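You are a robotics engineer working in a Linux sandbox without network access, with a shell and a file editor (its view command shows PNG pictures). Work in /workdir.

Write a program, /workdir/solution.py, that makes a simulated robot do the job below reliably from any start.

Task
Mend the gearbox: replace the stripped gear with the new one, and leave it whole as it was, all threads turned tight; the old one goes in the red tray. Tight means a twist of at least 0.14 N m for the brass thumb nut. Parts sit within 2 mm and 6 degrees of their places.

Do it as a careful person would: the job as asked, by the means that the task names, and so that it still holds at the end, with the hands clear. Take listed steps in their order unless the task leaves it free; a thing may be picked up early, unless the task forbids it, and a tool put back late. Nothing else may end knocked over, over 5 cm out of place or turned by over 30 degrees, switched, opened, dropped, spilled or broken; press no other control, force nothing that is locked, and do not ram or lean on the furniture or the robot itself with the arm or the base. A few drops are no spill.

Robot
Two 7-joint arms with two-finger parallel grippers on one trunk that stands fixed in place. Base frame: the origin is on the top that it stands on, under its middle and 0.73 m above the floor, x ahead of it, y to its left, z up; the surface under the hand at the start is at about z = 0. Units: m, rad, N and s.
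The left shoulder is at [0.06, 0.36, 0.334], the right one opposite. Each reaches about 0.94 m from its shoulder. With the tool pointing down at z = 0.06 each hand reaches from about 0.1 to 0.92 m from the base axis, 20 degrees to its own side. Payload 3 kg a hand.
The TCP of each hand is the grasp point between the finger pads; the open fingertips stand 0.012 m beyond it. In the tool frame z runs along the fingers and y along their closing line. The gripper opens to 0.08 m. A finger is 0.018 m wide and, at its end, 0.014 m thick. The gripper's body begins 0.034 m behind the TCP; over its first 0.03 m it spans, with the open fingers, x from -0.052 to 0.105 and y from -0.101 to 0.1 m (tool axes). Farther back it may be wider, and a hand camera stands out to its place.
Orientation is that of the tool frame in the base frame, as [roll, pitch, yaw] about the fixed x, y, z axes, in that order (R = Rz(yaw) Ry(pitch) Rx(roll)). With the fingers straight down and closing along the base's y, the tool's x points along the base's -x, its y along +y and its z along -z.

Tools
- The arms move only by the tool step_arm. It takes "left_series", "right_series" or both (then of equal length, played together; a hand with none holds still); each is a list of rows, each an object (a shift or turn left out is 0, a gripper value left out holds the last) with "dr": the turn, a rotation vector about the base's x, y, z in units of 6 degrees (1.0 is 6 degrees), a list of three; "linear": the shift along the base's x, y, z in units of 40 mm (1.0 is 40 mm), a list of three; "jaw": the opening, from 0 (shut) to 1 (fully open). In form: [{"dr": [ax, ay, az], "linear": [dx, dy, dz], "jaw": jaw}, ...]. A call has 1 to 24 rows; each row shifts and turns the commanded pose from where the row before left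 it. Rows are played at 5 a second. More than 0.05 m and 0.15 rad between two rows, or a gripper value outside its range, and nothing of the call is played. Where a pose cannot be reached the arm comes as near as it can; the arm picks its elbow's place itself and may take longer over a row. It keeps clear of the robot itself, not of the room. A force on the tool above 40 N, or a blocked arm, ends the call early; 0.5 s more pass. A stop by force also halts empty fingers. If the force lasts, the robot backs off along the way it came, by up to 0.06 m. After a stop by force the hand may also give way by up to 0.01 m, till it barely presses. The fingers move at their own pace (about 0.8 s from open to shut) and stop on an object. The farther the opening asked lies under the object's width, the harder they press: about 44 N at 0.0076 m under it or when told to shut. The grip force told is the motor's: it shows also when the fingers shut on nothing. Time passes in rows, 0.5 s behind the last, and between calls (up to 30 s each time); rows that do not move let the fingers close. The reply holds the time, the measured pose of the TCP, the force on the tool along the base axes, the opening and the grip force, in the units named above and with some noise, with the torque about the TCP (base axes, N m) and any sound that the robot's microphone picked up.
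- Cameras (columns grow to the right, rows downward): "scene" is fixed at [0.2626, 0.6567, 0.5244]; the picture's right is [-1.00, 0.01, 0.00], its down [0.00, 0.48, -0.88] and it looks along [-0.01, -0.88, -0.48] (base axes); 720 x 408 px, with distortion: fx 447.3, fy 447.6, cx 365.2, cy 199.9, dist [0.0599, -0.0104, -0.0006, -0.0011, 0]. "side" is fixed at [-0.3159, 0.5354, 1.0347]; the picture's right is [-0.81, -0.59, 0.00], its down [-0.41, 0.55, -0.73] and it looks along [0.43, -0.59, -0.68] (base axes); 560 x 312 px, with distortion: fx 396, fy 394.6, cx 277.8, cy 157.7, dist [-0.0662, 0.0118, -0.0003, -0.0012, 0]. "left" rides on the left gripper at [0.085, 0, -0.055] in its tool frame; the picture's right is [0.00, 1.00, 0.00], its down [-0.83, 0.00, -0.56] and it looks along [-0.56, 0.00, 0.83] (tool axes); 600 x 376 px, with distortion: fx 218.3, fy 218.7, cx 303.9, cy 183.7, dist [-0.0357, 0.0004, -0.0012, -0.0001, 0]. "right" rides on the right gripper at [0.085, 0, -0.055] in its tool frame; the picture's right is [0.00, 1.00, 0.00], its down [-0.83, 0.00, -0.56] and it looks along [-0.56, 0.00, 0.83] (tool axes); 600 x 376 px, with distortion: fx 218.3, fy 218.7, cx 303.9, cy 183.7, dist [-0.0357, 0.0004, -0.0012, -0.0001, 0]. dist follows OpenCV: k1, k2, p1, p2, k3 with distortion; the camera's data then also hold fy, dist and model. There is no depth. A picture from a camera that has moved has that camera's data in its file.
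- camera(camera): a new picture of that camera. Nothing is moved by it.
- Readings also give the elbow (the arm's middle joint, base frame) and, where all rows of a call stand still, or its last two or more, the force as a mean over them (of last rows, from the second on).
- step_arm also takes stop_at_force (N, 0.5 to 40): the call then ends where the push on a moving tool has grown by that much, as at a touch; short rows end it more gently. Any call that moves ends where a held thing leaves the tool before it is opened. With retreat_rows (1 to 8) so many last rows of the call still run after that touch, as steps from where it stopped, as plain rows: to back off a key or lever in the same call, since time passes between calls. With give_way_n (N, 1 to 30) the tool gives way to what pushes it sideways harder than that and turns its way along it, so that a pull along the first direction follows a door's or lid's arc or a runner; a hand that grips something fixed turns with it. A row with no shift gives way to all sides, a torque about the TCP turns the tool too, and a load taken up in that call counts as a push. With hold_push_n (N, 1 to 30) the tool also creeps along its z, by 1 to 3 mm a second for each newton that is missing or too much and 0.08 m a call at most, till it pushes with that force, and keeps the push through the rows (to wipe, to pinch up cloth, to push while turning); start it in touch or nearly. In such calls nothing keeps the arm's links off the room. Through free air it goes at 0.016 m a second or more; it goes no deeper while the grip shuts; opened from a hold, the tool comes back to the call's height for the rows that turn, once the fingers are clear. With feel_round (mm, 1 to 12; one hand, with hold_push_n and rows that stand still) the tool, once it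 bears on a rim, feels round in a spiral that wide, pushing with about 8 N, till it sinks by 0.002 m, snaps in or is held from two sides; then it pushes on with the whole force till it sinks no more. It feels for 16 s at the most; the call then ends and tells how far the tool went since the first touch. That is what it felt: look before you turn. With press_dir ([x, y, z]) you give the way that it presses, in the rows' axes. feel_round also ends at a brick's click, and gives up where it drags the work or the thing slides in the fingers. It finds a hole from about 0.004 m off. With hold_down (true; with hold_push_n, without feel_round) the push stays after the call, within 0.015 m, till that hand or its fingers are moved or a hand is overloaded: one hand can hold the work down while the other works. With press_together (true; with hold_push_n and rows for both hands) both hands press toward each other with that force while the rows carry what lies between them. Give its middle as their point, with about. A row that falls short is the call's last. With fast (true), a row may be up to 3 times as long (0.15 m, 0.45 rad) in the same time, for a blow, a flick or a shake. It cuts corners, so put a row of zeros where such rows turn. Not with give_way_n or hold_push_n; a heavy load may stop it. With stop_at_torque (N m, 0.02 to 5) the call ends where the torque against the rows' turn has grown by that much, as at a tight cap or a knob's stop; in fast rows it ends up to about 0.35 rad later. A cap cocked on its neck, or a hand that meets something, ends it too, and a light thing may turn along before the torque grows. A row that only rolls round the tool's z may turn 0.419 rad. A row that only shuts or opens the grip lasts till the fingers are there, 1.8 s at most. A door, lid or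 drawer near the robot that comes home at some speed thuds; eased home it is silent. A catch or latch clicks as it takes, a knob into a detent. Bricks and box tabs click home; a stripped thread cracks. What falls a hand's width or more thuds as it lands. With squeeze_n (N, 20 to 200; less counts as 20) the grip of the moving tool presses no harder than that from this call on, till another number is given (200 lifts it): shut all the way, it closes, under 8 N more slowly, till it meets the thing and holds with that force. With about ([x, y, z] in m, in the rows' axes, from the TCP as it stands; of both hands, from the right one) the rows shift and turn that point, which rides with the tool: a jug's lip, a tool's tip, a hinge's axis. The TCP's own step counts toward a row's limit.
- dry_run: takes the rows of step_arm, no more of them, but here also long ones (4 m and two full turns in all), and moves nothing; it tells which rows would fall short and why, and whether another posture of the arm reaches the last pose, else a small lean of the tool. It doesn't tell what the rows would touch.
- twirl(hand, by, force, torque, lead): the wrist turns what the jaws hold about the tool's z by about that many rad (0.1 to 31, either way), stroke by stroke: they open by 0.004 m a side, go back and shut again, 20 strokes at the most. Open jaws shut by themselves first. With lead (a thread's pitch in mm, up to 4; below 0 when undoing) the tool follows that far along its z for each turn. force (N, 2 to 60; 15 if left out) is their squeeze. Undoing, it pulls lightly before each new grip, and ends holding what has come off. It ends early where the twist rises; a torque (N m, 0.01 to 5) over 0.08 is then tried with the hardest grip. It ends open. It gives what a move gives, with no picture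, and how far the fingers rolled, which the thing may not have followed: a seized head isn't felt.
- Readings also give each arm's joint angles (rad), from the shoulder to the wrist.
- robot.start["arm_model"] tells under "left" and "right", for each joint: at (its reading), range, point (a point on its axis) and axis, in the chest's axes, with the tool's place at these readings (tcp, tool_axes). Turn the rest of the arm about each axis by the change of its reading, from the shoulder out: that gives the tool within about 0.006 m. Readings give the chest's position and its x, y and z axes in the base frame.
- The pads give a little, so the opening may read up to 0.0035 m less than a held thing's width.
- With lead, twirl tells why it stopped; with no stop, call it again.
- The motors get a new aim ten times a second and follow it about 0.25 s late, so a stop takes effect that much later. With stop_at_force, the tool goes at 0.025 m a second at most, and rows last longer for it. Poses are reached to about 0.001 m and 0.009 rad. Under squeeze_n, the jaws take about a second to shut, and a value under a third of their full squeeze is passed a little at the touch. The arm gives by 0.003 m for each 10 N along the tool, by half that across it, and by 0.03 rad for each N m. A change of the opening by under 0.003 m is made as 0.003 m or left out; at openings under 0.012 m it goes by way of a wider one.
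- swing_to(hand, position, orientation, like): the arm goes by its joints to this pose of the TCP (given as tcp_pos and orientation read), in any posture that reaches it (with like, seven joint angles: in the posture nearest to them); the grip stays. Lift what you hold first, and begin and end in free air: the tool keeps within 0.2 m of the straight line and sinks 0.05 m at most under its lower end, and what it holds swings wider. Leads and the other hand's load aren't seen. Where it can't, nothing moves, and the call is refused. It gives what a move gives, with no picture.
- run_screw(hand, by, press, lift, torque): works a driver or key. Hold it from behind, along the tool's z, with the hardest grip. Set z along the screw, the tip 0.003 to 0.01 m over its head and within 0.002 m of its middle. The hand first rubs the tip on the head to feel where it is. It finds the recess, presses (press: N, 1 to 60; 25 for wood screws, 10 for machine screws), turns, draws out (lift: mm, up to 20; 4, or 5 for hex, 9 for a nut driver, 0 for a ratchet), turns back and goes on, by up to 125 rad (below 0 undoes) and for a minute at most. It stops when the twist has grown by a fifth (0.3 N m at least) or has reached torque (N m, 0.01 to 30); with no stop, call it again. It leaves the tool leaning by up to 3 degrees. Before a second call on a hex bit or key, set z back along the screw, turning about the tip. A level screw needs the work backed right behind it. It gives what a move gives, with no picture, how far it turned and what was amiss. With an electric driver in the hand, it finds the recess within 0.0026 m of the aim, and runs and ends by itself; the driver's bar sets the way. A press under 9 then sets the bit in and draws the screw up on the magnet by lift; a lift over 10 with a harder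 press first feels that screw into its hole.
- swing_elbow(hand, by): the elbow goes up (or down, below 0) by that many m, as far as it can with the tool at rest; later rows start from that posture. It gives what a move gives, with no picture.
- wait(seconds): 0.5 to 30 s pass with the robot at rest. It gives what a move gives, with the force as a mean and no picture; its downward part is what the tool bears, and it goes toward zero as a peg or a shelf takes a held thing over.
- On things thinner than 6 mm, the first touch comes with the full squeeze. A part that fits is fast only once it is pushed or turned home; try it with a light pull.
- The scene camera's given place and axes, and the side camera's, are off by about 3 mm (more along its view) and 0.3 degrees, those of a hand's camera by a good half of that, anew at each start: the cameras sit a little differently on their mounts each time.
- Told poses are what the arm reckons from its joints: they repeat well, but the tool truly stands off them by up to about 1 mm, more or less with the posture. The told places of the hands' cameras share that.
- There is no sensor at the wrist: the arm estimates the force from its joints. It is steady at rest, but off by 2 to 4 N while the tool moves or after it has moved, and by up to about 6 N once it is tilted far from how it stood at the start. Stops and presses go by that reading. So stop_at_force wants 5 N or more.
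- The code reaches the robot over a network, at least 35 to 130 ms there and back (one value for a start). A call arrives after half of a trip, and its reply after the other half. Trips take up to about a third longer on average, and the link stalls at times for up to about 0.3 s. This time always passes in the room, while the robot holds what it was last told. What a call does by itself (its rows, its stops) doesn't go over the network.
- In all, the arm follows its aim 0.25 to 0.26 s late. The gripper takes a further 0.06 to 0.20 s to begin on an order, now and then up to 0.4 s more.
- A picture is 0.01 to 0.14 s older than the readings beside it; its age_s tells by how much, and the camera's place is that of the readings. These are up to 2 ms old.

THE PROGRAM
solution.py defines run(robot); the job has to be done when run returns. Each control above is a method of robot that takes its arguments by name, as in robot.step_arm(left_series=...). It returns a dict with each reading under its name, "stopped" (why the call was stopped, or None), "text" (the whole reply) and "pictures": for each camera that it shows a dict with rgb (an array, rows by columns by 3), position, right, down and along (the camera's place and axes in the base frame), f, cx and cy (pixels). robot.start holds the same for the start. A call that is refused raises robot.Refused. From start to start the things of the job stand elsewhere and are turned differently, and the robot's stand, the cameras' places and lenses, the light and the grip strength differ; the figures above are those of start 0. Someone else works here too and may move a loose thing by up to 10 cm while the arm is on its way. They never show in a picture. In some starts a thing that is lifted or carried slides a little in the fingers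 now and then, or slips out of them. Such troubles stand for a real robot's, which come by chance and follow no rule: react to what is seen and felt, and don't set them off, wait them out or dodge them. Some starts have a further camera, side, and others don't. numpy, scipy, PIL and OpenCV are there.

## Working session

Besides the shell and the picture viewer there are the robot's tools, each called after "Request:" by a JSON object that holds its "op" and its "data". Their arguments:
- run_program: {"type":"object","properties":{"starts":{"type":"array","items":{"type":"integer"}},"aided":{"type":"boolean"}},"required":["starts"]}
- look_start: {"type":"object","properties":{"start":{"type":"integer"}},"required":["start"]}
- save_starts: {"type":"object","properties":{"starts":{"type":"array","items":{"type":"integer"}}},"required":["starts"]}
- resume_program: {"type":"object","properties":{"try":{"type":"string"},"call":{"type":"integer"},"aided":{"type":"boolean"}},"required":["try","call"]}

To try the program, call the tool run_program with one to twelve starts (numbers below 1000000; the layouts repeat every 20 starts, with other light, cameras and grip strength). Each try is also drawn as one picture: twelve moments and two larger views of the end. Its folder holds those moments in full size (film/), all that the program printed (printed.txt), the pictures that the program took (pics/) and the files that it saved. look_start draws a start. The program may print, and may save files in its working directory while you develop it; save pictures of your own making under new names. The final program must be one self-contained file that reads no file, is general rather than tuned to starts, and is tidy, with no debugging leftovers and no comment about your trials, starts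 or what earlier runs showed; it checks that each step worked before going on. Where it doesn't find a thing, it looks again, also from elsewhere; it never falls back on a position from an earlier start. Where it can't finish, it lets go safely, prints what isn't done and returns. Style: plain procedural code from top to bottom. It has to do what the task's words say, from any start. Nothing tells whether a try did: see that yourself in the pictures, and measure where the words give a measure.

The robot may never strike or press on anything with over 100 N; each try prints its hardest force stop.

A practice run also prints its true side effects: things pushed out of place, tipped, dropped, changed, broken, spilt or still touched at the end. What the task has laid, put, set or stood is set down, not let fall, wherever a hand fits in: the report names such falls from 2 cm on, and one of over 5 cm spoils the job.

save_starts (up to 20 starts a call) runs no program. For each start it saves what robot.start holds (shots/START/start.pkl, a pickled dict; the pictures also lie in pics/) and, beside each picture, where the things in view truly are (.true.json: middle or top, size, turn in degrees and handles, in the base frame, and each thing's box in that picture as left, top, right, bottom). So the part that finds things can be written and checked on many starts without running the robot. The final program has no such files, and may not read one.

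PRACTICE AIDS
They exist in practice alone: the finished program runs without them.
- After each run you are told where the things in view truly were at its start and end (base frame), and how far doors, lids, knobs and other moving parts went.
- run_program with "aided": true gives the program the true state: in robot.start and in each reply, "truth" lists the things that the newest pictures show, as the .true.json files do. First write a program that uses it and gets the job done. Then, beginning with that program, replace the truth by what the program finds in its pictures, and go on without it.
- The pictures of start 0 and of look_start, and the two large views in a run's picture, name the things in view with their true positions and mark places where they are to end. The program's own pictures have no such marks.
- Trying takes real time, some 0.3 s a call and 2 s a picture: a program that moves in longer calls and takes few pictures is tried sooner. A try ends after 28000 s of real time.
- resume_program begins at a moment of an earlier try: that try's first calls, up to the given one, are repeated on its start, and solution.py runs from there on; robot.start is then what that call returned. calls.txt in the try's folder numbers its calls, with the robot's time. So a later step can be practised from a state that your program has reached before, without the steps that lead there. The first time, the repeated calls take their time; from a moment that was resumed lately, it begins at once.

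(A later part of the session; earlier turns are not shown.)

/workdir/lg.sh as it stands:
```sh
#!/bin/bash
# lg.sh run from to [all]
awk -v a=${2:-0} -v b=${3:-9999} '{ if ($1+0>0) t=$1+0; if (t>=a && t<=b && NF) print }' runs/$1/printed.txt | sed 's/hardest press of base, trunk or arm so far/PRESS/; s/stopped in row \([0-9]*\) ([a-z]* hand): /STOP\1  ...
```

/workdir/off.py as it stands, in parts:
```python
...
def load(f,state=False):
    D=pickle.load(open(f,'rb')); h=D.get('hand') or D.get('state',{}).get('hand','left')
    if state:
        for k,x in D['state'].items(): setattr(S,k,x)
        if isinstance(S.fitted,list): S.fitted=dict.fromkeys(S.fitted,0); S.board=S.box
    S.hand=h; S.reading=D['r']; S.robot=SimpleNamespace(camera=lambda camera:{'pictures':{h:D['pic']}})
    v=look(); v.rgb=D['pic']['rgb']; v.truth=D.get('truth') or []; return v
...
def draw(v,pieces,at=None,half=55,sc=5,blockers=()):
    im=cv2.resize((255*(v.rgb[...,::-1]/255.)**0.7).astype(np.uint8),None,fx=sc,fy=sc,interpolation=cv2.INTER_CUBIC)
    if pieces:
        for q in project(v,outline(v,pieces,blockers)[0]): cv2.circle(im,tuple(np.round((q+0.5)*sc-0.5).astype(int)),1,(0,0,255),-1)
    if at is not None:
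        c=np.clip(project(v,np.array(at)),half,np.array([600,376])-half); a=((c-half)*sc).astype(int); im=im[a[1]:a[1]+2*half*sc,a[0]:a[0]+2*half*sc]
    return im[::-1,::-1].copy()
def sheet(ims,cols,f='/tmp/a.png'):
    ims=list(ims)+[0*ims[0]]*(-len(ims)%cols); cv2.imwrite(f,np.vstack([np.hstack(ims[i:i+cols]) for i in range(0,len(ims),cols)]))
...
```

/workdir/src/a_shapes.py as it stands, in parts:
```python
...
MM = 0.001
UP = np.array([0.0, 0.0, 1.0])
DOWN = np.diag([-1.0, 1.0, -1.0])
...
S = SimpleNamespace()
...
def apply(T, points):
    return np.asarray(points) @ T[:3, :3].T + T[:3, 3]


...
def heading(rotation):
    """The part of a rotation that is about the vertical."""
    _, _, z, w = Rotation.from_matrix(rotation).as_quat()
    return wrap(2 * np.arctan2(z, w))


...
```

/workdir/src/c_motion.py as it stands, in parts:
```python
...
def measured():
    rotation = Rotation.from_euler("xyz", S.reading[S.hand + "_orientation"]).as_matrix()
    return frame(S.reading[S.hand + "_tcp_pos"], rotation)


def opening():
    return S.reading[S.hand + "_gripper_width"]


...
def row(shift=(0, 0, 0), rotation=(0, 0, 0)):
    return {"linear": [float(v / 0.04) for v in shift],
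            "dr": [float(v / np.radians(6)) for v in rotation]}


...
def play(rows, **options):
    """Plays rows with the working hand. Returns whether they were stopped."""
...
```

```bash
cd /workdir && cat > /tmp/t.py <<'E'
exec(open('/workdir/off.py').read())
ims=[]
for f in ('019_start1/v033','019_start1/v038','019_start1/v078','019_start0/v059'):
    v=load('runs/'+f+'.pkl',True)
    ims.append(draw(v,None,apply(S.box,[0,-0.005,0.066]),half=110,sc=3))
sheet(ims,2)
E
python3 /tmp/t.py; ./lg.sh 019_start0 386 416 all | grep -v -E 'in_reach|recognise' | cut -c1-190 | sed 's/ lag / L/; s/ play 1 / p /' | tail -12;  ./lg.sh 019_start13 369 399 all | grep -v -E 'in_reach|recognise' | cut -c1-190 | sed 's/ lag / L/; s/ play 1 / p /' | tail -13;  ./lg.sh 019_start6 385 416 all | grep -v -E 'in_reach|recognise' | cut -c1-190 | sed 's/ lag / L/; s/ play 1 / p /' | tail -13
```

```text
 408.2 .. p <251.9 -102.7 97.1 y-0.976 t0.004v> L0.3 F [1.4, -0.5, 0.5] M 0.16 w 23.0 43.8
 409.0 .. p <251.8 -102.8 92.4 y-0.976 t0.004v> L-0.4 F [1.0, -0.7, 1.1] M 0.14 w 23.0 44.2
 409.8 .. p <251.8 -102.6 88.3 y-0.976 t0.004v> L-0.5 F [0.3, -0.9, 0.8] M 0.12 w 23.0 44.1
 410.6 .. p <251.8 -102.6 87.4 y-0.976 t0.004v> L0.1 F [0.2, -0.8, 1.7] M 0.11 w 23.0 43.9
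 411.3 .. p <251.8 -102.4 86.5 y-0.976 t0.004v> L0.7 F [0.7, -0.4, 1.9] M 0.12 w 23.0 43.8
 412.1 .. p <251.9 -102.7 86.4 y-0.976 t0.002v> L2.1 F [0.2, 0.7, 6.9] M 0.19 w 23.0 44.1
 412.1 . sink -> 0.0001058 
 414.9 check_seated lid
 414.9 . look 38 <252.0 -102.5 121.3 y-0.978 t0.002v> w 37.9 gear[252, -103, 67] y-129.0 t0 lid[262, -114, 77] y-90.0 t0
 414.9 . fit <252.1 -102.2 66.2 y-0.005 t0.000> -> (<251.7 -102.6 66.8 y-0.005 t0.004> 0.6451) 
 414.9 ===== put_on first nut
 414.9 pick first nut left
 391.2 .. p <252.5 -51.1 96.2 y-1.145 t0.009v> L0.2 F [-1.0, -0.9, 0.2] M -0.03 w 22.7 41.9
 392.1 .. p <252.4 -51.2 92.2 y-1.145 t0.009v> L0.2 F [-0.2, -0.5, -0.6] M -0.08 w 22.7 42.4
 392.9 .. p <252.3 -51.0 88.2 y-1.145 t0.009v> L0.2 F [-0.3, -0.7, -1.6] M -0.1 w 22.7 41.7
 393.7 .. p <252.4 -51.2 87.9 y-1.145 t0.006v> L1.4 F [-1.2, -0.3, 1.5] M -0.07 w 22.7 41.9
 394.5 .. p <252.5 -51.3 87.7 y-1.145 t0.004v> L2.7 F [-2.2, -0.3, 3.6] M -0.07 w 22.7 42.0
 395.3 .. p <252.7 -51.6 87.0 y-1.145 t0.003v> L3.5 F [-2.5, -1.6, 8.4] M -0.1 w 22.7 41.9
 395.3 . sink -> 0.001536 
 398.1 check_seated lid
 398.1 . look 38 <252.8 -51.2 122.5 y-1.145 t0.008v> w 37.8 gear[253, -53, 67] y-170.0 t0 lid[263, -63, 77] y-89.0 t2
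 398.1 . fit <252.9 -51.8 65.5 y-0.002 t0.000> -> (<253.2 -51.8 66.4 y-0.002 t0.017> 0.6462) 
 398.1 ===== put_on first nut
 398.1 pick first nut left
 398.1 . choose_grasp first nut -> <293.3 -307.2 25.1 y-0.774 t0.000v> 
 411.4 .. p <250.6 47.0 85.9 y-1.019 t0.008v> L0.1 F [1.8, 2.1, 1.5] M -0.12 w 23.1 44.2 PRESS: 37 N
 412.2 .. p <250.6 46.9 85.8 y-1.021 t0.007v> L1.5 F [0.9, 2.0, 4.3] M -0.15 w 23.1 44.2 PRESS: 37 N
 413.0 .. p <250.7 46.8 85.7 y-1.021 t0.006v> L2.9 F [0.2, 4.7, 11.2] M -0.19 w 23.1 43.7 PRESS: 37 N
 413.0 . sink -> 0.000441 
 413.9 p <250.7 46.8 85.8 y-1.021 t0.008v> L0.1 F [1.4, 2.2, 2.6] M -0.14 w 23.1 44.0 PRESS: 37 N
 414.9 p <250.7 46.8 85.7 y-1.020 t0.008v> L0.0 F [1.2, 1.9, 1.6] M -0.14 w 38.1 0.2 PRESS: 37 N
 415.9 play 2 <250.6 47.1 120.4 y-1.022 t0.009v> L-0.3 F [1.3, 2.0, 2.6] M -0.26 w 38.1 0.1 PRESS: 37 N
 415.9 check_seated lid
 415.9 . look 38 <250.6 47.1 120.4 y-1.022 t0.009v> w 38.1 gear[252, 47, 67] y-83.0 t0 lid[261, 35, 77] y-91.0 t0
 415.9 . fit <250.5 46.7 66.0 y-0.011 t0.000> -> (<250.3 46.7 66.1 y-0.011 t0.002> 0.5991) 
 415.9 ===== put_on first nut
 415.9 pick first nut left
 415.9 . choose_grasp first nut -> <231.4 -208.2 25.5 y-2.063 t0.000v> 
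```

View /tmp/a.png

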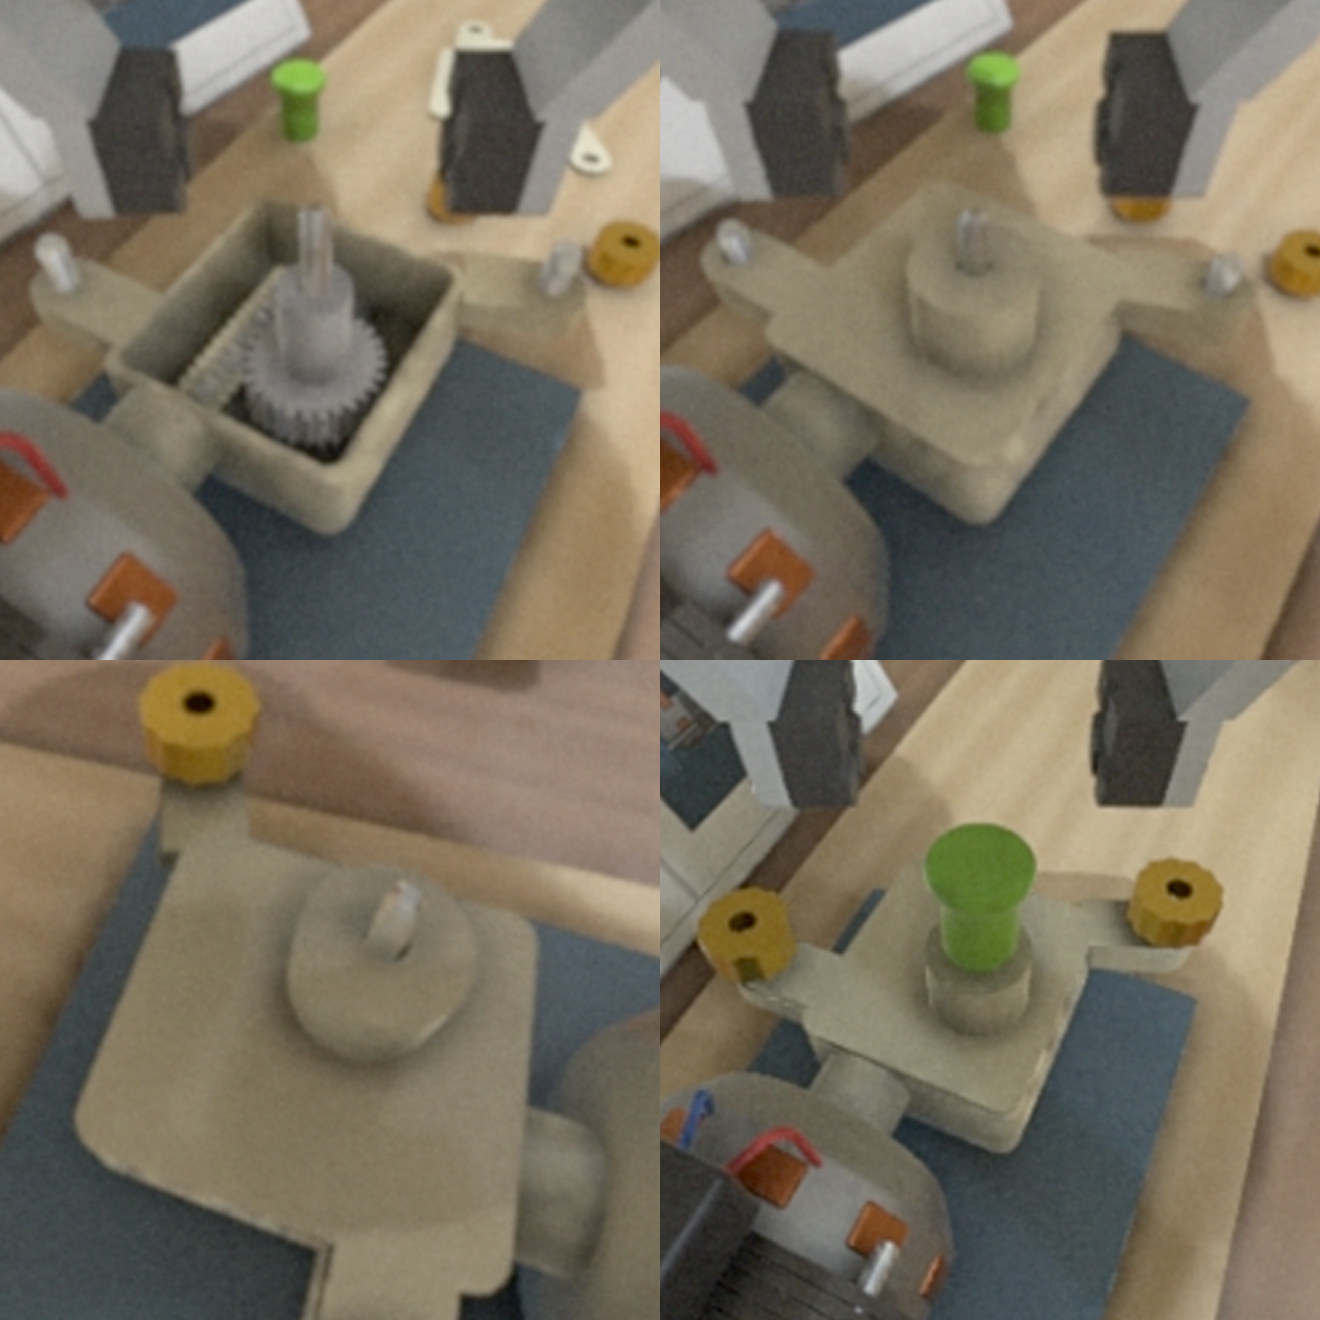

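```bash
cd /workdir && ./lg.sh 019_start6 330 386 | grep -v -E 'in_reach|recognise|fit <' | cut -c1-260 | sed 's/ lag / L/; s/ play 1 / p /' | head -24; echo ...; ./lg.sh 019_start6 415 580 all | grep -v -E 'in_reach|recognise' | sed 's/ lag / L/; s/ play 1 / p /; s/ PRESS: 37 N//; s/(left hand).*//' | cut -c1-130 | sed -n '14,400p' | awk 'NR<6 || NR>20' | head -120
```

```text
 330.9 . look 28 <262.5 303.6 79.5 y-2.025 t0.003v> w 38.4 old[263, 304, 29] y40.0 t0
 330.9 . still_there old gear #28 -> True 
 330.9 ===== put_on new gear
 330.9 pick new gear left
 330.9 . rest
 340.9 .. play 9 <408.1 -192.7 396.0 y0.002 t0.001v> L0.0 F [0.3, 0.0, -0.5] M -0.07 w 38.4 0.2 the right forearm leant on something, up to 45 N STOP5 the arm was blocked (forearm on something outs
Setback: the hand did not get where it was sent.
 340.9 pick new gear left
 340.9 . rest
 341.8 .. p <408.2 -192.5 396.3 y-0.001 t0.001v> L0.3 F [0.4, 0.0, -0.6] M -0.08 w 38.4 0.0 the right forearm leant on something, up to 8 N
 343.5 .. play 6 <412.5 -198.2 402.3 y0.004 t0.002v> L0.0 F [-0.1, 0.2, -0.5] M -0.04 w 38.4 0.0 the right forearm leant on something, up to 37 N PRESS: 37 N STOP2 the arm was blocked; the commande
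Setback: the hand did not get where it was sent.
 343.5 pick new gear left
 343.5 . rest
 346.1 . choose_grasp new gear -> <297.6 -208.0 40.3 y-2.168 t0.000v> 
 350.9 . look 29 <297.5 -207.6 99.4 y-2.170 t0.006v> w 37.9 gear[298, -208, 25] y-139.0 t0
 350.9 . still_there new gear #29 -> True 
 354.1 . look 30 <297.6 -208.1 40.0 y-2.168 t0.006v> w 37.9 gear[298, -208, 25] y-139.0 t0 nut[232, -208, 16] y-36.0 t0 nut[277, -269, 16] y-17.0 t0
 354.1 . still_there new gear #30 -> True 
 356.8 look 31 <298.1 -207.7 60.1 y-2.170 t0.001v> w 12.6 held new gear <298.1 -207.7 29.3 y0.008 t0.007> gear[299, -208, 45] y-139.0 t0
 356.8 held_squarely #31 -> True 
 356.8 thread_on new gear
 360.4 . look 32 <251.0 49.1 143.4 y-1.055 t0.002v> w 12.6 held new gear <251.0 49.1 112.6 y1.123 t0.005> gear[251, 49, 129] y-76.0 t0
 360.4 . held_squarely #32 -> True 
...
 422.7 . look 40 <231.6 -208.4 25.6 y-2.064 t0.002v> w 38.1 nut[232, -208, 16] y-36.0 t0
 422.7 .. fit <231.4 -208.3 9.0 y2.228 t0.000> -> (<231.4 -208.8 8.9 y2.230 t0.000> 0.6197) 
 422.7 . still_there first nut #40 -> True 
 424.0 . p <231.5 -208.2 25.1 y-2.064 t0.002v> L-0.4 F [2.2, -1.1, 1.6] M 0.06 w 20.9 44.1
 425.1 . play 2 <231.2 -208.1 46.0 y-2.064 t0.002v> L0.5 F [2.5, 0.5, -0.8] M -0.34 w 20.9 44.1
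 437.4 .. p <307.3 57.4 97.6 y0.952 t0.004v> L0.3 F [-0.2, 0.4, 1.4] M -0.05 w 20.9 43.8
 438.2 .. p <305.8 58.3 96.7 y0.952 t0.003v> L0.4 F [0.1, 0.1, 0.9] M -0.2 w 20.9 44.4
 439.0 .. p <305.8 58.1 94.8 y0.952 t0.003v> L0.0 F [0.5, 0.9, 0.7] M -0.1 w 20.9 43.9
 439.9 .. p <306.0 58.1 93.9 y0.952 t0.003v> L0.6 F [-0.2, 0.5, 2.9] M -0.06 w 20.9 43.6
 440.7 .. p <306.0 58.1 93.9 y0.952 t0.003v> L2.1 F [-1.1, 1.8, 7.5] M -0.05 w 20.9 44.2
 441.5 .. p <306.0 58.1 93.9 y0.952 t0.003v> L3.6 F [-1.7, 2.4, 10.1] M -0.04 w 20.9 44.2
 442.4 .. p <306.0 58.0 93.9 y0.952 t0.003v> L5.1 F [-3.1, 3.8, 15.5] M -0.03 w 20.9 43.9
 442.4 . sink -> 0.002768 
 442.4 . sink <305.5 56.7 91.1 y0.947 t0.000v> 0.0035
 443.4 .. play 2 <305.7 57.0 102.6 y0.952 t0.004v> L-0.0 F [-0.3, 1.9, 1.0] M -0.07 w 20.7 43.6
 444.2 .. p <305.3 56.6 101.7 y0.952 t0.004v> L0.1 F [-0.2, 1.9, 1.2] M -0.02 w 20.7 43.7
 445.0 .. p <305.3 56.9 100.6 y0.952 t0.004v> L-0.0 F [0.0, 1.5, 1.2] M 0.02 w 20.7 43.9
 445.9 .. p <305.2 56.8 99.5 y0.952 t0.004v> L-0.1 F [0.0, 1.9, 0.9] M -0.05 w 20.7 43.8
 446.7 .. p <305.1 56.7 98.3 y0.952 t0.003v> L-0.3 F [0.1, 1.9, 0.9] M -0.05 w 20.7 43.5
 447.5 .. p <305.3 56.7 97.2 y0.952 t0.003v> L-0.4 F [0.3, 1.9, 0.9] M -0.09 w 20.7 44.1
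 448.3 .. p <305.3 56.8 96.2 y0.952 t0.003v> L-0.4 F [1.3, 2.2, 1.4] M -0.07 w 20.7 44.0
 449.1 .. p <305.3 56.6 95.1 y0.952 t0.003v> L-0.0 F [2.4, 1.5, 1.0] M -0.03 w 20.7 44.1
 450.0 .. p <305.2 56.9 94.0 y0.952 t0.004v> L0.4 F [1.5, 0.9, 0.8] M -0.02 w 20.7 43.7
 450.8 .. p <305.3 56.7 93.8 y0.952 t0.003v> L1.7 F [0.5, 1.9, 6.7] M -0.04 w 20.7 44.1
 451.6 .. p <305.4 56.6 93.8 y0.952 t0.003v> L3.2 F [-0.3, 2.9, 9.8] M -0.04 w 20.7 44.0
 452.6 .. p <305.5 56.5 93.8 y0.952 t0.003v> L4.7 F [-0.9, 3.4, 12.3] M -0.03 w 20.7 44.0
 452.6 . sink -> 0.002668 
 452.6 . sink <307.2 59.1 91.1 y0.947 t0.000v> 0.0035
 453.6 .. play 2 <306.7 59.5 102.5 y0.952 t0.004v> L-0.1 F [1.1, 2.7, 0.9] M -0.18 w 20.7 44.3
 454.4 .. p <306.7 59.5 102.4 y0.952 t0.004v> L0.8 F [1.0, 2.7, 0.9] M -0.18 w 20.7 44.3
 455.3 .. p <307.2 58.6 100.4 y0.952 t0.004v> L-0.2 F [0.6, 2.1, 1.7] M -0.07 w 20.7 43.8
 456.1 .. p <307.4 59.4 100.1 y0.952 t0.003v> L0.5 F [0.1, 2.0, 1.5] M 0.06 w 20.7 43.3
 456.9 .. p <307.8 59.3 98.3 y0.952 t0.004v> L-0.3 F [-0.6, 2.3, 1.5] M 0.09 w 20.7 43.8
 457.7 .. p <307.1 59.1 97.5 y0.952 t0.004v> L-0.1 F [-0.4, 2.7, 0.8] M 0.14 w 20.7 43.9
 458.6 .. p <307.7 59.0 96.7 y0.952 t0.003v> L0.1 F [-0.1, 3.7, 1.6] M 0.04 w 20.7 43.8
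 459.4 .. p <307.6 59.3 95.6 y0.952 t0.003v> L0.5 F [-0.2, 4.5, 1.5] M 0.04 w 20.7 43.7
 460.2 .. p <307.4 58.9 94.1 y0.952 t0.004v> L0.5 F [-0.2, 4.3, 1.8] M 0.05 w 20.7 44.5
 461.0 .. p <307.5 59.0 91.7 y0.952 t0.004v> L-0.4 F [-0.1, 3.7, 1.8] M 0.16 w 20.7 44.2
 461.9 .. p <307.6 58.7 90.7 y0.952 t0.003v> L0.1 F [1.0, 2.3, 0.7] M 0.09 w 20.7 44.6
 462.7 .. p <307.6 58.7 90.7 y0.952 t0.003v> L1.6 F [-0.2, 4.2, 4.8] M 0.09 w 20.7 44.2
 463.5 .. p <307.6 58.7 90.7 y0.952 t0.003v> L3.1 F [-1.6, 5.7, 10.6] M 0.09 w 20.7 43.1
 463.5 . sink -> -0.0004322 
 463.5 screw_down first nut
 467.1 . play 14 <307.2 58.6 88.5 y1.994 t0.005v> L1.7 F [0.2, -0.4, 6.4] M -0.11 w 20.0 18.6
 471.2 . play 14 <307.3 59.4 86.6 y0.955 t0.001v> L-0.2 F [1.0, 1.1, 0.1] M -0.1 w 30.9 0.1
 472.0 . p <307.1 58.2 88.6 y0.948 t0.003v> L-0.6 F [0.7, 1.4, 0.4] M -0.18 w 30.9 0.1
 472.8 . p <306.9 58.4 90.0 y0.948 t0.003v> L-0.4 F [0.8, 0.9, 0.7] M -0.2 w 30.9 0.0
 477.1 . play 14 <307.4 58.2 89.2 y1.990 t0.003v> L-0.4 F [6.3, 3.2, 0.8] M -0.07 w 21.1 16.8
 481.1 . play 14 <306.7 58.6 89.1 y0.962 t0.005v> L-0.5 F [1.9, 1.2, 0.4] M -0.18 w 31.2 0.0
 485.3 . play 14 <307.1 58.5 87.8 y1.992 t0.005v> L-0.9 F [1.8, 1.5, 1.1] M -0.02 w 20.0 17.5
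 488.9 . play 14 <306.5 58.7 87.3 y0.957 t0.004v> L-1.4 F [-0.4, 2.7, 1.0] M 0.0 w 30.9 0.0
 489.8 . p <306.5 58.5 88.3 y0.948 t0.004v> L-1.4 F [-0.6, 2.2, 1.4] M -0.04 w 30.9 0.0
 494.0 . play 14 <307.3 57.9 87.3 y1.993 t0.002v> L-0.6 F [2.0, 0.6, 1.4] M -0.13 w 21.1 16.5
 497.8 . play 14 <306.9 58.3 87.3 y0.955 t0.006v> L-0.6 F [0.3, 0.7, 0.6] M -0.08 w 31.2 0.0
 498.6 . p <307.0 58.3 87.2 y0.948 t0.006v> L-1.2 F [0.4, 0.7, 0.5] M -0.04 w 31.2 0.0
 499.5 . p <306.8 58.4 88.3 y0.948 t0.006v> L-0.6 F [0.4, 1.4, 0.3] M -0.12 w 31.2 0.0
 503.7 . play 14 <307.1 58.0 87.5 y1.987 t0.004v> L-0.4 F [0.4, 4.0, 4.8] M -0.05 w 20.0 17.5
 507.9 . play 14 <306.9 58.7 86.7 y0.955 t0.005v> L-1.2 F [0.9, 1.7, -2.5] M -0.01 w 30.9 0.1
 512.2 . play 14 <306.8 58.4 86.2 y1.997 t0.000v> L-0.1 F [1.5, 3.4, 1.0] M -0.13 w 21.1 16.3
 516.0 . play 14 <306.7 58.6 86.1 y0.955 t0.003v> L-0.2 F [-0.2, 1.7, 0.1] M -0.14 w 31.1 0.0
 517.8 . p <306.9 58.3 86.3 y0.950 t0.001v> L0.0 F [0.1, 1.6, 0.1] M -0.17 w 21.0 25.6
 519.0 . play 24 <306.9 58.2 86.2 y0.666 t0.002v> L0.0 F [-0.3, 3.3, 1.1] M -0.03 w 21.0 25.6 STOP3 the torque grew by the amount 
 519.0 . tighten first nut
 523.5 .. play 18 <307.0 57.9 86.3 y-1.669 t0.003v> L0.1 F [1.5, 1.6, 2.5] M 0.02 w 30.9 0.1
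 524.3 .. p <306.6 58.8 86.2 y-1.669 t0.002v> L0.5 F [1.5, 1.1, 2.5] M 0.0 w 30.9 0.1
 525.1 .. p <306.6 58.6 85.8 y-1.721 t0.002v> L0.0 F [0.8, 2.1, 1.6] M -0.11 w 30.9 0.0
 526.2 .. p <306.8 58.6 85.8 y-1.719 t0.002v> L0.0 F [1.6, 2.1, 1.9] M -0.11 w 20.9 44.2
 527.0 .. p <306.8 58.6 85.8 y-1.765 t0.002v> L0.0 F [0.9, 2.0, 2.4] M -0.25 w 20.9 44.4
 527.8 .. p <306.9 58.6 85.8 y-1.821 t0.002v> L0.0 F [-0.1, 1.7, 1.7] M -0.19 w 20.9 44.3
 528.6 .. p <306.9 58.6 85.7 y-1.870 t0.002v> L-0.1 F [-1.2, 1.0, 2.2] M -0.16 w 20.9 44.0
 529.5 .. p <306.9 58.6 85.7 y-1.919 t0.002v> L-0.1 F [-0.8, 1.5, 1.4] M -0.09 w 20.9 44.1
 530.3 .. p <306.9 58.6 85.7 y-1.971 t0.002v> L-0.1 F [-0.5, 0.9, 1.7] M -0.09 w 20.9 44.1
 531.1 .. p <307.0 58.6 85.7 y-2.021 t0.002v> L-0.0 F [-0.5, 0.2, 1.5] M -0.12 w 20.9 43.6
 531.9 .. p <307.0 58.6 85.7 y-2.070 t0.002v> L-0.0 F [0.2, 0.0, 1.0] M -0.1 w 20.9 44.2
 532.8 .. p <307.0 58.6 85.7 y-2.119 t0.003v> L-0.0 F [0.4, 1.0, 0.3] M 0.06 w 20.9 43.9
 533.6 .. p <307.0 58.6 85.7 y-2.165 t0.004v> L-0.0 F [0.4, 0.5, -0.7] M -0.06 w 20.9 43.7
 534.4 .. p <307.1 58.5 85.7 y-2.220 t0.004v> L-0.0 F [-0.3, 0.6, -0.1] M -0.11 w 20.9 43.9
 535.3 .. p <307.1 58.5 85.7 y-2.266 t0.004v> L-0.0 F [-0.8, 1.2, -0.2] M -0.09 w 20.9 43.8
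 536.1 .. p <307.1 58.5 85.7 y-2.317 t0.003v> L0.0 F [0.3, 1.4, 1.0] M -0.12 w 20.9 43.7
 536.9 .. p <307.1 58.5 85.7 y-2.371 t0.003v> L0.0 F [0.5, 1.4, 1.0] M -0.06 w 20.9 43.6
 537.7 .. p <307.1 58.5 85.7 y-2.419 t0.003v> L0.0 F [-0.1, -0.1, 0.5] M -0.09 w 20.9 44.7
 538.6 .. p <307.2 58.4 85.7 y-2.465 t0.004v> L0.0 F [1.2, 1.0, 1.2] M -0.05 w 20.9 43.9
 539.4 .. p <307.3 58.5 85.5 y-2.516 t0.003v> L-0.2 F [-0.1, 0.6, 1.1] M 0.04 w 20.9 44.0
 540.2 .. p <307.3 58.5 85.5 y-2.569 t0.003v> L-0.2 F [0.5, 0.3, -0.1] M 0.04 w 20.9 44.3
 541.0 .. p <307.3 58.5 85.5 y-2.618 t0.003v> L-0.1 F [0.8, 0.7, -0.2] M 0.02 w 20.9 44.2
 542.1 .. p <307.3 58.5 85.5 y-2.618 t0.003v> L-0.1 F [0.5, 1.0, -0.1] M 0.02 w 30.8 0.1
 542.1 . tighten -> False 
 544.9 . play 10 <307.0 58.7 85.7 y0.954 t0.003v> L0.1 F [-0.4, 1.3, -0.4] M 0.0 w 30.8 0.0
 546.1 . p <307.1 58.6 85.7 y0.952 t0.003v> L0.1 F [-0.1, 1.4, -0.4] M -0.05 w 19.9 27.3
 552.3 . play 24 <306.6 58.7 84.9 y1.999 t0.004v> L0.1 F [2.2, 1.0, 0.2] M -0.16 w 19.7 27.2
 557.1 . play 14 <307.1 58.3 85.5 y0.950 t0.003v> L0.7 F [0.7, 1.4, -0.8] M -0.07 w 30.8 0.0
 558.9 . p <306.9 58.4 85.5 y0.950 t0.003v> L0.4 F [1.0, 1.8, -0.5] M 0.02 w 21.0 25.1
 560.9 . play 24 <307.3 58.2 85.5 y0.157 t0.005v> L0.0 F [-0.7, 2.4, 3.5] M 0.02 w 19.9 25.3 STOP6 the torque grew by the amount a
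 560.9 . tighten first nut
 564.7 .. play 15 <307.3 58.2 85.5 y-1.681 t0.004v> L0.0 F [1.1, 1.8, 0.0] M -0.06 w 30.9 0.1
 565.6 .. p <307.3 58.1 85.5 y-1.723 t0.004v> L0.0 F [0.9, 1.2, 0.4] M -0.07 w 30.9 0.1
 566.6 .. p <306.7 58.2 85.3 y-1.723 t0.002v> L-0.2 F [-1.7, 1.9, 1.0] M -0.07 w 20.9 44.2
 567.4 .. p <306.8 58.3 85.3 y-1.765 t0.001v> L-0.2 F [1.1, 2.8, 1.3] M 0.04 w 20.9 43.8
 568.4 .. p <306.8 58.3 85.3 y-1.821 t0.003v> L-0.2 F [-1.8, -0.9, 0.3] M 0.12 w 20.9 43.6
 569.3 .. p <306.8 58.4 85.3 y-1.870 t0.003v> L-0.2 F [2.5, 1.0, 0.4] M -0.03 w 20.9 44.1
 570.1 .. p <306.8 58.3 85.3 y-1.922 t0.003v> L-0.2 F [1.4, 0.3, 0.4] M 0.04 w 20.9 44.3
 570.9 .. p <306.8 58.3 85.3 y-1.978 t0.003v> L-0.2 F [0.7, 0.4, 0.8] M -0.05 w 20.6 43.8
 571.7 .. p <306.8 58.3 85.3 y-2.025 t0.003v> L-0.1 F [1.3, 0.3, -0.8] M -0.04 w 20.4 44.0
 572.6 .. p <306.8 58.2 85.3 y-2.078 t0.003v> L-0.1 F [0.6, 1.4, 0.7] M -0.09 w 20.2 44.3
 573.4 .. p <306.8 58.2 85.3 y-2.131 t0.003v> L-0.1 F [1.6, 2.0, 0.9] M -0.15 w 19.7 44.1
 574.2 .. p <306.9 58.3 85.3 y-2.170 t0.003v> L-0.1 F [1.5, 1.5, 0.9] M 0.03 w 19.6 44.0
 575.0 .. p <306.9 58.4 85.3 y-2.213 t0.003v> L-0.1 F [1.7, 1.0, 0.5] M 0.27 w 19.6 43.6
 576.1 .. p <306.9 58.4 85.3 y-2.224 t0.003v> L-0.1 F [0.7, 1.5, 0.4] M 0.0 w 30.7 0.1
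 576.1 . tighten -> True 
 576.9 p <306.9 58.4 85.3 y-2.222 t0.002v> L0.0 F [0.6, 1.5, 0.6] M 0.0 w 30.7 0.0
 577.9 p <306.9 58.4 85.3 y-2.222 t0.002v> L0.0 F [0.6, 1.5, 0.5] M -0.01 w 37.7 0.0
 578.9 play 2 <306.5 58.9 120.9 y-2.222 t0.002v> L0.6 F [-0.5, 2.3, 0.5] M -0.25 w 37.7 0.0
 578.9 check_seated first nut
 578.9 . look 43 <306.5 58.9 120.9 y-2.222 t0.002v> w 37.7 lid[260, 35, 76] y-91.0 t0 nut[307, 58, 76] y122.0 t0
 578.9 . fit <306.7 58.4 69.0 y-0.011 t0.000> -> (<306.5 58.3 69.7 y-0.011 t0.001> 0.6761) 
 578.9 ===== put_on second nut
 578.9 pick second nut left
```

```bash
cd /workdir && ./lg.sh 019_start6 588 800 all | grep -v -E 'in_reach|recognise' | sed 's/ lag / L/; s/ play 1 / p /; s/ PRESS: 37 N//; s/(left hand).*//' | cut -c1-150 | awk '!/\.\. p </ || /STOP/' | head -64
```

```text
 588.0 . play 8 <276.9 -268.9 25.0 y-2.028 t0.005v> L-0.4 F [-0.5, 2.2, 1.2] M -0.03 w 37.7 0.1
 588.0 . look 45 <276.9 -268.9 25.0 y-2.028 t0.005v> w 37.7 nut[277, -269, 16] y-17.0 t0
 588.0 .. fit <276.7 -269.1 8.9 y2.529 t0.000> -> (<276.5 -269.6 8.9 y2.532 t0.000> 0.7279) 
 588.0 . still_there second nut #45 -> True 
 589.4 . p <276.9 -268.8 24.8 y-2.028 t0.005v> L-0.6 F [-0.4, 2.1, 1.5] M -0.03 w 20.7 44.0
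 590.6 . play 3 <276.5 -268.1 45.3 y-2.028 t0.004v> L-0.1 F [0.0, 2.7, 1.1] M -0.17 w 20.7 44.1
 590.6 look 46 <276.5 -268.1 45.3 y-2.028 t0.004v> w 20.7 held second nut <276.1 -269.0 29.4 y2.532 t0.002> nut[277, -268, 37] y-17.0 t0
 590.6 . fit <276.1 -269.0 29.4 y2.532 t0.002> -> (<276.1 -269.7 29.4 y2.532 t0.002> 0.711) 
 590.6 held_squarely #46 -> True 
 590.6 thread_on second nut
 597.2 . play 26 <212.4 7.2 106.9 y0.669 t0.004v> L0.5 F [-0.2, -0.1, 0.6] M -0.1 w 20.7 43.9
 597.2 . look 47 <212.4 7.2 106.9 y0.669 t0.004v> w 20.7 held second nut <213.2 7.8 91.0 y-1.055 t0.009> gear[251, 47, 67] y-83.0 t0 lid[260, 35, 76] 
 597.2 . fit <250.5 47.0 -0.0 y-0.011 t0.000> -> (<249.6 46.5 -0.0 y-0.014 t0.000> 0.5122) 
 597.2 .. fit <213.2 7.8 91.0 y-1.055 t0.009> -> (<212.4 7.3 90.9 y-1.055 t0.008> 0.7447) 
 597.2 . held_squarely #47 -> True 
 597.2 . sink <212.3 6.4 90.9 y0.671 t0.000v> 0.0035
 607.3 . sink -> 0.002019 
 607.3 . sink <211.1 5.4 90.9 y0.671 t0.000v> 0.0035
 608.3 .. play 2 <210.8 6.1 101.8 y0.669 t0.002v> L-0.6 F [0.6, -0.1, -0.2] M -0.23 w 19.7 43.9
 616.7 . sink -> 0.001619 
 616.7 screw_down second nut
 620.1 . play 14 <211.8 5.7 92.2 y1.721 t0.002v> L3.3 F [0.5, 5.0, 12.0] M -0.18 w 19.9 21.6
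 624.2 . play 14 <211.5 5.8 88.3 y0.678 t0.002v> L-0.6 F [2.0, 1.8, 1.7] M -0.08 w 30.9 0.0
 625.1 . p <212.7 6.0 89.4 y0.669 t0.002v> L-0.9 F [1.6, 1.2, 1.6] M -0.07 w 30.9 0.1
 625.9 . p <212.0 7.1 90.5 y0.669 t0.002v> L-0.5 F [1.5, 0.8, 1.8] M -0.1 w 30.9 0.2
 626.7 . p <213.1 6.9 90.0 y0.670 t0.003v> L-1.1 F [1.8, 0.7, 1.7] M -0.09 w 30.9 0.1
 631.7 . play 14 <212.8 7.3 90.0 y1.992 t0.004v> L0.0 F [-0.1, 1.3, 2.7] M -0.08 w 0.0 0.2 STOP14 the force on the tool passed its limit at 40 N (the 
 640.7 . play 37 <213.0 7.0 89.7 y0.678 t0.002v> L-0.3 F [1.8, 0.3, -0.3] M -0.11 w 30.9 0.1
 645.4 . play 14 <212.7 7.2 90.0 y1.707 t0.003v> L0.8 F [-1.8, 2.1, 3.0] M -0.1 w 0.0 0.7
 649.2 . play 14 <213.1 6.4 89.0 y0.681 t0.003v> L-0.2 F [0.2, 1.6, -0.1] M -0.23 w 30.9 0.0
 654.0 . play 14 <214.3 7.7 88.1 y1.716 t0.003v> L-0.2 F [6.5, 6.5, 2.3] M -0.15 w 5.3 21.1
 658.4 . play 14 <213.2 6.7 87.8 y0.676 t0.003v> L-0.5 F [-0.5, 3.6, 0.5] M -0.12 w 31.4 0.1
 663.2 . play 14 <214.2 7.6 86.8 y1.712 t0.002v> L-0.6 F [6.1, 3.8, 1.0] M -0.09 w 5.5 21.0
 667.4 . play 14 <213.2 6.5 86.7 y0.678 t0.003v> L-0.7 F [1.6, 1.8, -0.6] M -0.11 w 31.4 0.0
 672.2 . play 14 <214.2 7.1 85.4 y1.713 t0.002v> L-0.9 F [4.0, 6.3, 2.2] M -0.12 w 5.3 20.7
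 676.5 . play 14 <212.8 7.0 85.1 y0.680 t0.002v> L-1.2 F [1.2, 0.7, 0.1] M -0.12 w 31.4 0.1
 677.3 . p <212.9 7.0 85.9 y0.673 t0.003v> L-1.2 F [1.1, 0.7, 0.2] M -0.17 w 31.4 0.0
 679.7 . p <213.2 6.5 86.0 y0.673 t0.003v> L-0.3 F [1.4, 0.7, 0.6] M -0.17 w 5.2 26.6
 681.2 . play 24 <212.9 7.0 86.0 y0.041 t0.007v> L0.0 F [1.4, 0.8, 0.5] M -0.15 w 5.3 26.5 STOP4 the torque grew by the amount asked; the commanded po
 681.2 . tighten second nut
 685.4 .. play 16 <212.8 6.8 85.5 y-1.950 t0.003v> L-0.5 F [0.8, 1.8, 1.2] M 0.04 w 31.4 0.0
 703.5 . tighten -> False 
 706.3 . play 10 <213.7 6.8 85.8 y0.676 t0.001v> L0.1 F [-0.1, 2.5, 1.2] M -0.17 w 31.2 0.0
 709.2 . p <213.4 7.1 85.6 y0.676 t0.002v> L-0.1 F [-0.2, 3.0, 1.3] M -0.11 w 5.2 27.2
 710.8 . play 24 <213.2 7.1 86.0 y0.103 t0.003v> L0.0 F [1.6, 1.6, 0.9] M -0.11 w 5.3 26.9 STOP4 the torque grew by the amount asked; the commanded po
 710.8 . tighten second nut
 715.8 .. play 16 <212.9 6.9 85.8 y-1.947 t0.002v> L-0.2 F [-0.5, 1.7, 0.3] M -0.03 w 31.2 0.1
 733.8 . tighten -> False 
 736.4 . play 10 <213.4 7.3 85.4 y0.681 t0.005v> L-0.4 F [1.1, 0.9, 2.1] M -0.21 w 31.2 0.0
 738.8 . p <213.2 7.0 85.1 y0.669 t0.003v> L-0.7 F [0.6, 0.1, 2.1] M -0.23 w 5.3 26.8
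 740.7 . play 24 <213.3 7.2 85.2 y-0.056 t0.003v> L0.0 F [1.8, 1.5, 1.0] M 0.02 w 5.5 27.4 STOP5 the torque grew by the amount asked; the commanded po
 740.7 . tighten second nut
 744.5 .. play 15 <212.9 6.8 84.7 y-1.948 t0.002v> L-0.5 F [0.6, 2.1, 2.0] M -0.16 w 31.4 0.0
 762.7 . tighten -> False 
 765.3 . play 10 <213.1 7.6 84.8 y0.676 t0.003v> L-0.1 F [-0.7, 3.3, -0.2] M -0.12 w 31.2 0.1
 767.7 . p <213.2 7.5 84.7 y0.675 t0.003v> L-0.2 F [-0.7, 3.3, -0.2] M -0.14 w 5.3 26.6
 773.0 . play 24 <212.7 7.3 84.7 y-2.929 t0.003v> L0.0 F [1.0, 0.9, 0.7] M 0.0 w 5.3 26.7 STOP18 the torque grew by the amount asked; the commanded po
 773.0 . tighten second nut
 775.7 .. play 9 <213.0 7.5 84.5 y-1.948 t0.003v> L-0.2 F [1.3, 3.0, -0.1] M -0.19 w 31.4 0.0
 794.7 . tighten -> False 
 797.4 . play 10 <213.3 7.2 85.5 y0.680 t0.006v> L0.4 F [0.1, 1.1, 2.2] M -0.13 w 31.2 0.1
 799.7 . p <213.1 7.6 85.2 y0.676 t0.004v> L0.1 F [0.7, 1.2, 2.6] M -0.12 w 5.3 26.2
```

```bash
cd /workdir && W=400 ./lg.sh 019_start6 850 1100 | grep -v -E 'in_reach|recognise|fit <|tighten|torque grew' | sed 's/ lag / L/; s/ play 1 / p /; s/ PRESS: 37 N//; s/(left hand).*//' | cut -c1-190 | head -50
```

```text
Setback: the second nut does not get tight.
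 945.2 search second nut
 945.2 . inspect second nut [213.1, 7.0, 69.0]
 951.7 .. look 48 <213.1 7.6 125.4 y-1.543 t0.006v> w 79.9 lid[259, 35, 76] y-91.0 t0
 954.2 .. look 49 <212.5 6.5 125.5 y0.055 t0.003v> w 79.9 lid[259, 35, 76] y-91.0 t0
 954.2 .. blobs (#48 #49) second nut [213.1, 7.0, 69.0] -> ([208.0, -64.0, 24.0] [292.0, 56.0, 88.0] [212.0, -84.0, 8.0]) 
 954.2 . inspect -> True cpu 2.7
 954.2 pick second nut left
 959.0 . choose_grasp second nut -> <305.6 56.9 85.5 y-1.675 t0.000v> 
 963.2 . look 50 <305.3 56.2 146.3 y-1.674 t0.004v> w 37.9 nut[306, 57, 76] y122.0 t0
 963.2 . still_there second nut #50 -> True 
 966.4 . look 51 <305.4 56.8 85.4 y-1.674 t0.004v> w 37.9 gear[250, 46, 67] y-83.0 t0 lid[259, 35, 76] y-91.0 t0 nut[306, 57, 76] y122.0 t0
 966.4 . still_there second nut #51 -> True 
 968.9 look 52 <303.0 59.9 104.4 y-1.671 t0.007v> w 20.7 held second nut <302.9 60.1 88.3 y0.003 t0.006> gear[247, 51, 86] y-86.0 t8 lid[256, 40, 97] y-94.0 t8 nut[303, 60, 94] y120.0 t8
 968.9 held_squarely #52 -> False 
 968.9 set_down
 968.9 . choose_spot -> <246.1 -120.0 25.1 y-1.983 t0.053v> 
 973.8 . play 6 <245.3 -114.4 136.3 y-1.981 t0.065v> L0.0 F [1.0, 3.0, 2.0] M -0.31 w 0.0 34.1 STOP3 the held thing left the tool; the commanded pose is now the 
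Setback: the second nut slipped out of the fingers.
 973.8 search second nut
 973.8 . inspect second nut [245.3, -114.4, 136.3]
 978.4 .. play 12 <245.1 -114.6 127.2 y-1.184 t0.005v> L0.0 F [0.7, 1.9, 2.9] M -0.07 w 79.9 0.0 STOP12 the force on the tool passed its limit at 157 N (the readin
 978.4 . inspect -> False 
 981.9 . look 53 <360.4 -40.7 299.1 y0.000 t0.449v> w 79.9 
 984.0 . look 54 <360.7 -139.0 299.6 y-0.001 t0.447v> w 79.9 
 984.0 . blobs (#53 #54) second nut None -> ([248.0, -148.0, 72.0]) 
 984.0 . inspect second nut [249.5, -145.7, 75.4]
 990.2 .. look 55 <250.1 -145.5 88.0 y-1.203 t0.004v> w 79.7 gear[197, -120, 81] y-120.0 t15 lid[200, -136, 89] y-128.0 t15 nut[249, -145, 76] y85.0 t15
 993.2 .. play 10 <249.3 -145.6 108.0 y0.409 t0.024v> L0.0 F [0.2, 3.2, 0.8] M -0.11 w 79.9 0.0 STOP10 the force on the tool passed its limit at 142 N (the readin
 993.2 . inspect -> False 
 996.4 . look 56 <359.5 -180.9 299.1 y0.003 t0.454v> w 79.9 
 998.5 . look 57 <359.6 -280.6 299.8 y-0.001 t0.450v> w 79.9 
 998.5 . blobs (#56 #57) second nut None -> ([252.0, -148.0, 88.0] [240.0, -132.0, 32.0] [460.0, -248.0, 16.0]) 
 998.5 . inspect second nut [251.6, -148.2, 84.2]
1005.9 .. look 58 <251.8 -148.0 87.9 y-1.205 t0.011v> w 79.9 gear[198, -120, 81] y-120.0 t15 lid[200, -136, 89] y-128.0 t15 nut[249, -145, 76] y85.0 t15
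1008.8 .. play 10 <251.0 -147.6 107.8 y0.407 t0.011v> L0.0 F [0.2, 2.6, 2.9] M 0.0 w 79.9 0.0 STOP10 the force on the tool passed its limit at 115 N (the readin
1008.8 . inspect -> False 
1012.2 . look 59 <359.9 139.4 300.4 y-0.002 t0.447v> w 79.9 
1014.9 . straighten [1.197, -0.328, -0.641, 2.41, 0.065, 1.367, 0.592] -> [0.654, -0.288, -0.127, 2.353, 0.192, 1.468, 0.483] None
1016.9 . look 60 <359.8 40.3 299.9 y0.000 t0.450v> w 79.9 
1016.9 . blobs (#59 #60) second nut None -> ([240.0, -180.0, 32.0] [252.0, -136.0, 88.0] [248.0, -156.0, 64.0] [256.0, -112.0, 120.0] [236.0, -200.0, 8.0]) 
1016.9 . inspect second nut [248.5, -147.8, 73.9]
1027.5 .. look 61 <248.4 -148.4 87.8 y-1.205 t0.008v> w 79.9 gear[198, -120, 81] y-120.0 t15 lid[200, -136, 89] y-127.0 t15 nut[250, -145, 76] y85.0 t15
1030.4 .. play 10 <249.4 -147.0 106.8 y0.416 t0.027v> L0.0 F [0.0, 1.0, 2.5] M -0.02 w 79.9 0.0 STOP10 the force on the tool passed its limit at 70 N (the reading
1030.4 . inspect -> False 
1030.4 . inspect second nut [248.5, -147.8, 73.9]
1035.4 .. look 62 <248.8 -148.5 87.9 y-1.206 t0.007v> w 79.9 gear[198, -121, 81] y-119.0 t14 lid[200, -136, 88] y-127.0 t15 nut[250, -145, 76] y85.0 t14
1038.4 .. play 10 <248.3 -146.8 107.2 y0.412 t0.016v> L0.0 F [0.1, 2.0, 3.1] M -0.01 w 79.9 0.1 STOP10 the force on the tool passed its limit at 72 N (the reading
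1038.4 . inspect -> False 
1038.4 . inspect second nut [243.9, -163.2, 48.4]
```

```bash
cd /workdir && grep -n -E ' (42[34]\.[0-9]) s' runs/019_start1/calls.txt; grep -n -E ' (39[45]\.[0-9]) s' runs/019_start13/calls.txt; grep -n -E ' (43[89]\.[0-9]|440\.[0-9]) s' runs/019_start6/calls.txt; grep -n -E ' (60[2-7]\.[0-9]) s' runs/019_start6/calls.txt
cat src/a_shapes.py src/b_sight.py src/c_motion.py src/d_job.py > /tmp/base.py
cat /tmp/base.py - > solution.py <<'E'

def show(tag=''):
    r=S.reading; T=measured()
    print(tag, np.round(T[:3,3]*1e3,1), 'yaw %.4f'%heading(T[:3,:3]@DOWN), 'aimyaw %.4f'%heading(S.aim['left'][:3,:3]@DOWN), 'F',r['left_contact_force'],'M',r['left_moment'],'w',opening(), [l for l in r['text'].split('\n') if not l.startswith(('left','right','chest','time_s','stops so'))])
def run(robot):
    S.robot,S.reading,S.hand,S.held=robot,robot.start,'left',None
    S.aim={'left':measured()}
    show('start')
    for d in (0.008,0.008,0.008,-0.024,-0.008,-0.008,-0.008,0.024):
        play([row(rotation=d*UP)]); show('yaw %.3f'%d)
    for d in ((1,0),(-2,0),(1,1),(0,-2),(0,1)):
        play([row([d[0]*MM,d[1]*MM,0])]); show('xy %s'%(d,))
E
```

```text
303:303 423.4 s step_arm
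304:304 424.1 s step_arm
305:305 424.9 s step_arm
263:263 394.5 s step_arm
264:264 395.3 s step_arm
289:289 438.2 s step_arm
290:290 439.0 s step_arm
291:291 439.9 s step_arm
292:292 440.7 s step_arm
405:405 602.3 s step_arm
406:406 603.2 s step_arm
407:407 604.0 s step_arm
408:408 604.8 s step_arm
409:409 605.6 s step_arm
410:410 606.5 s step_arm
411:411 607.3 s step_arm
```

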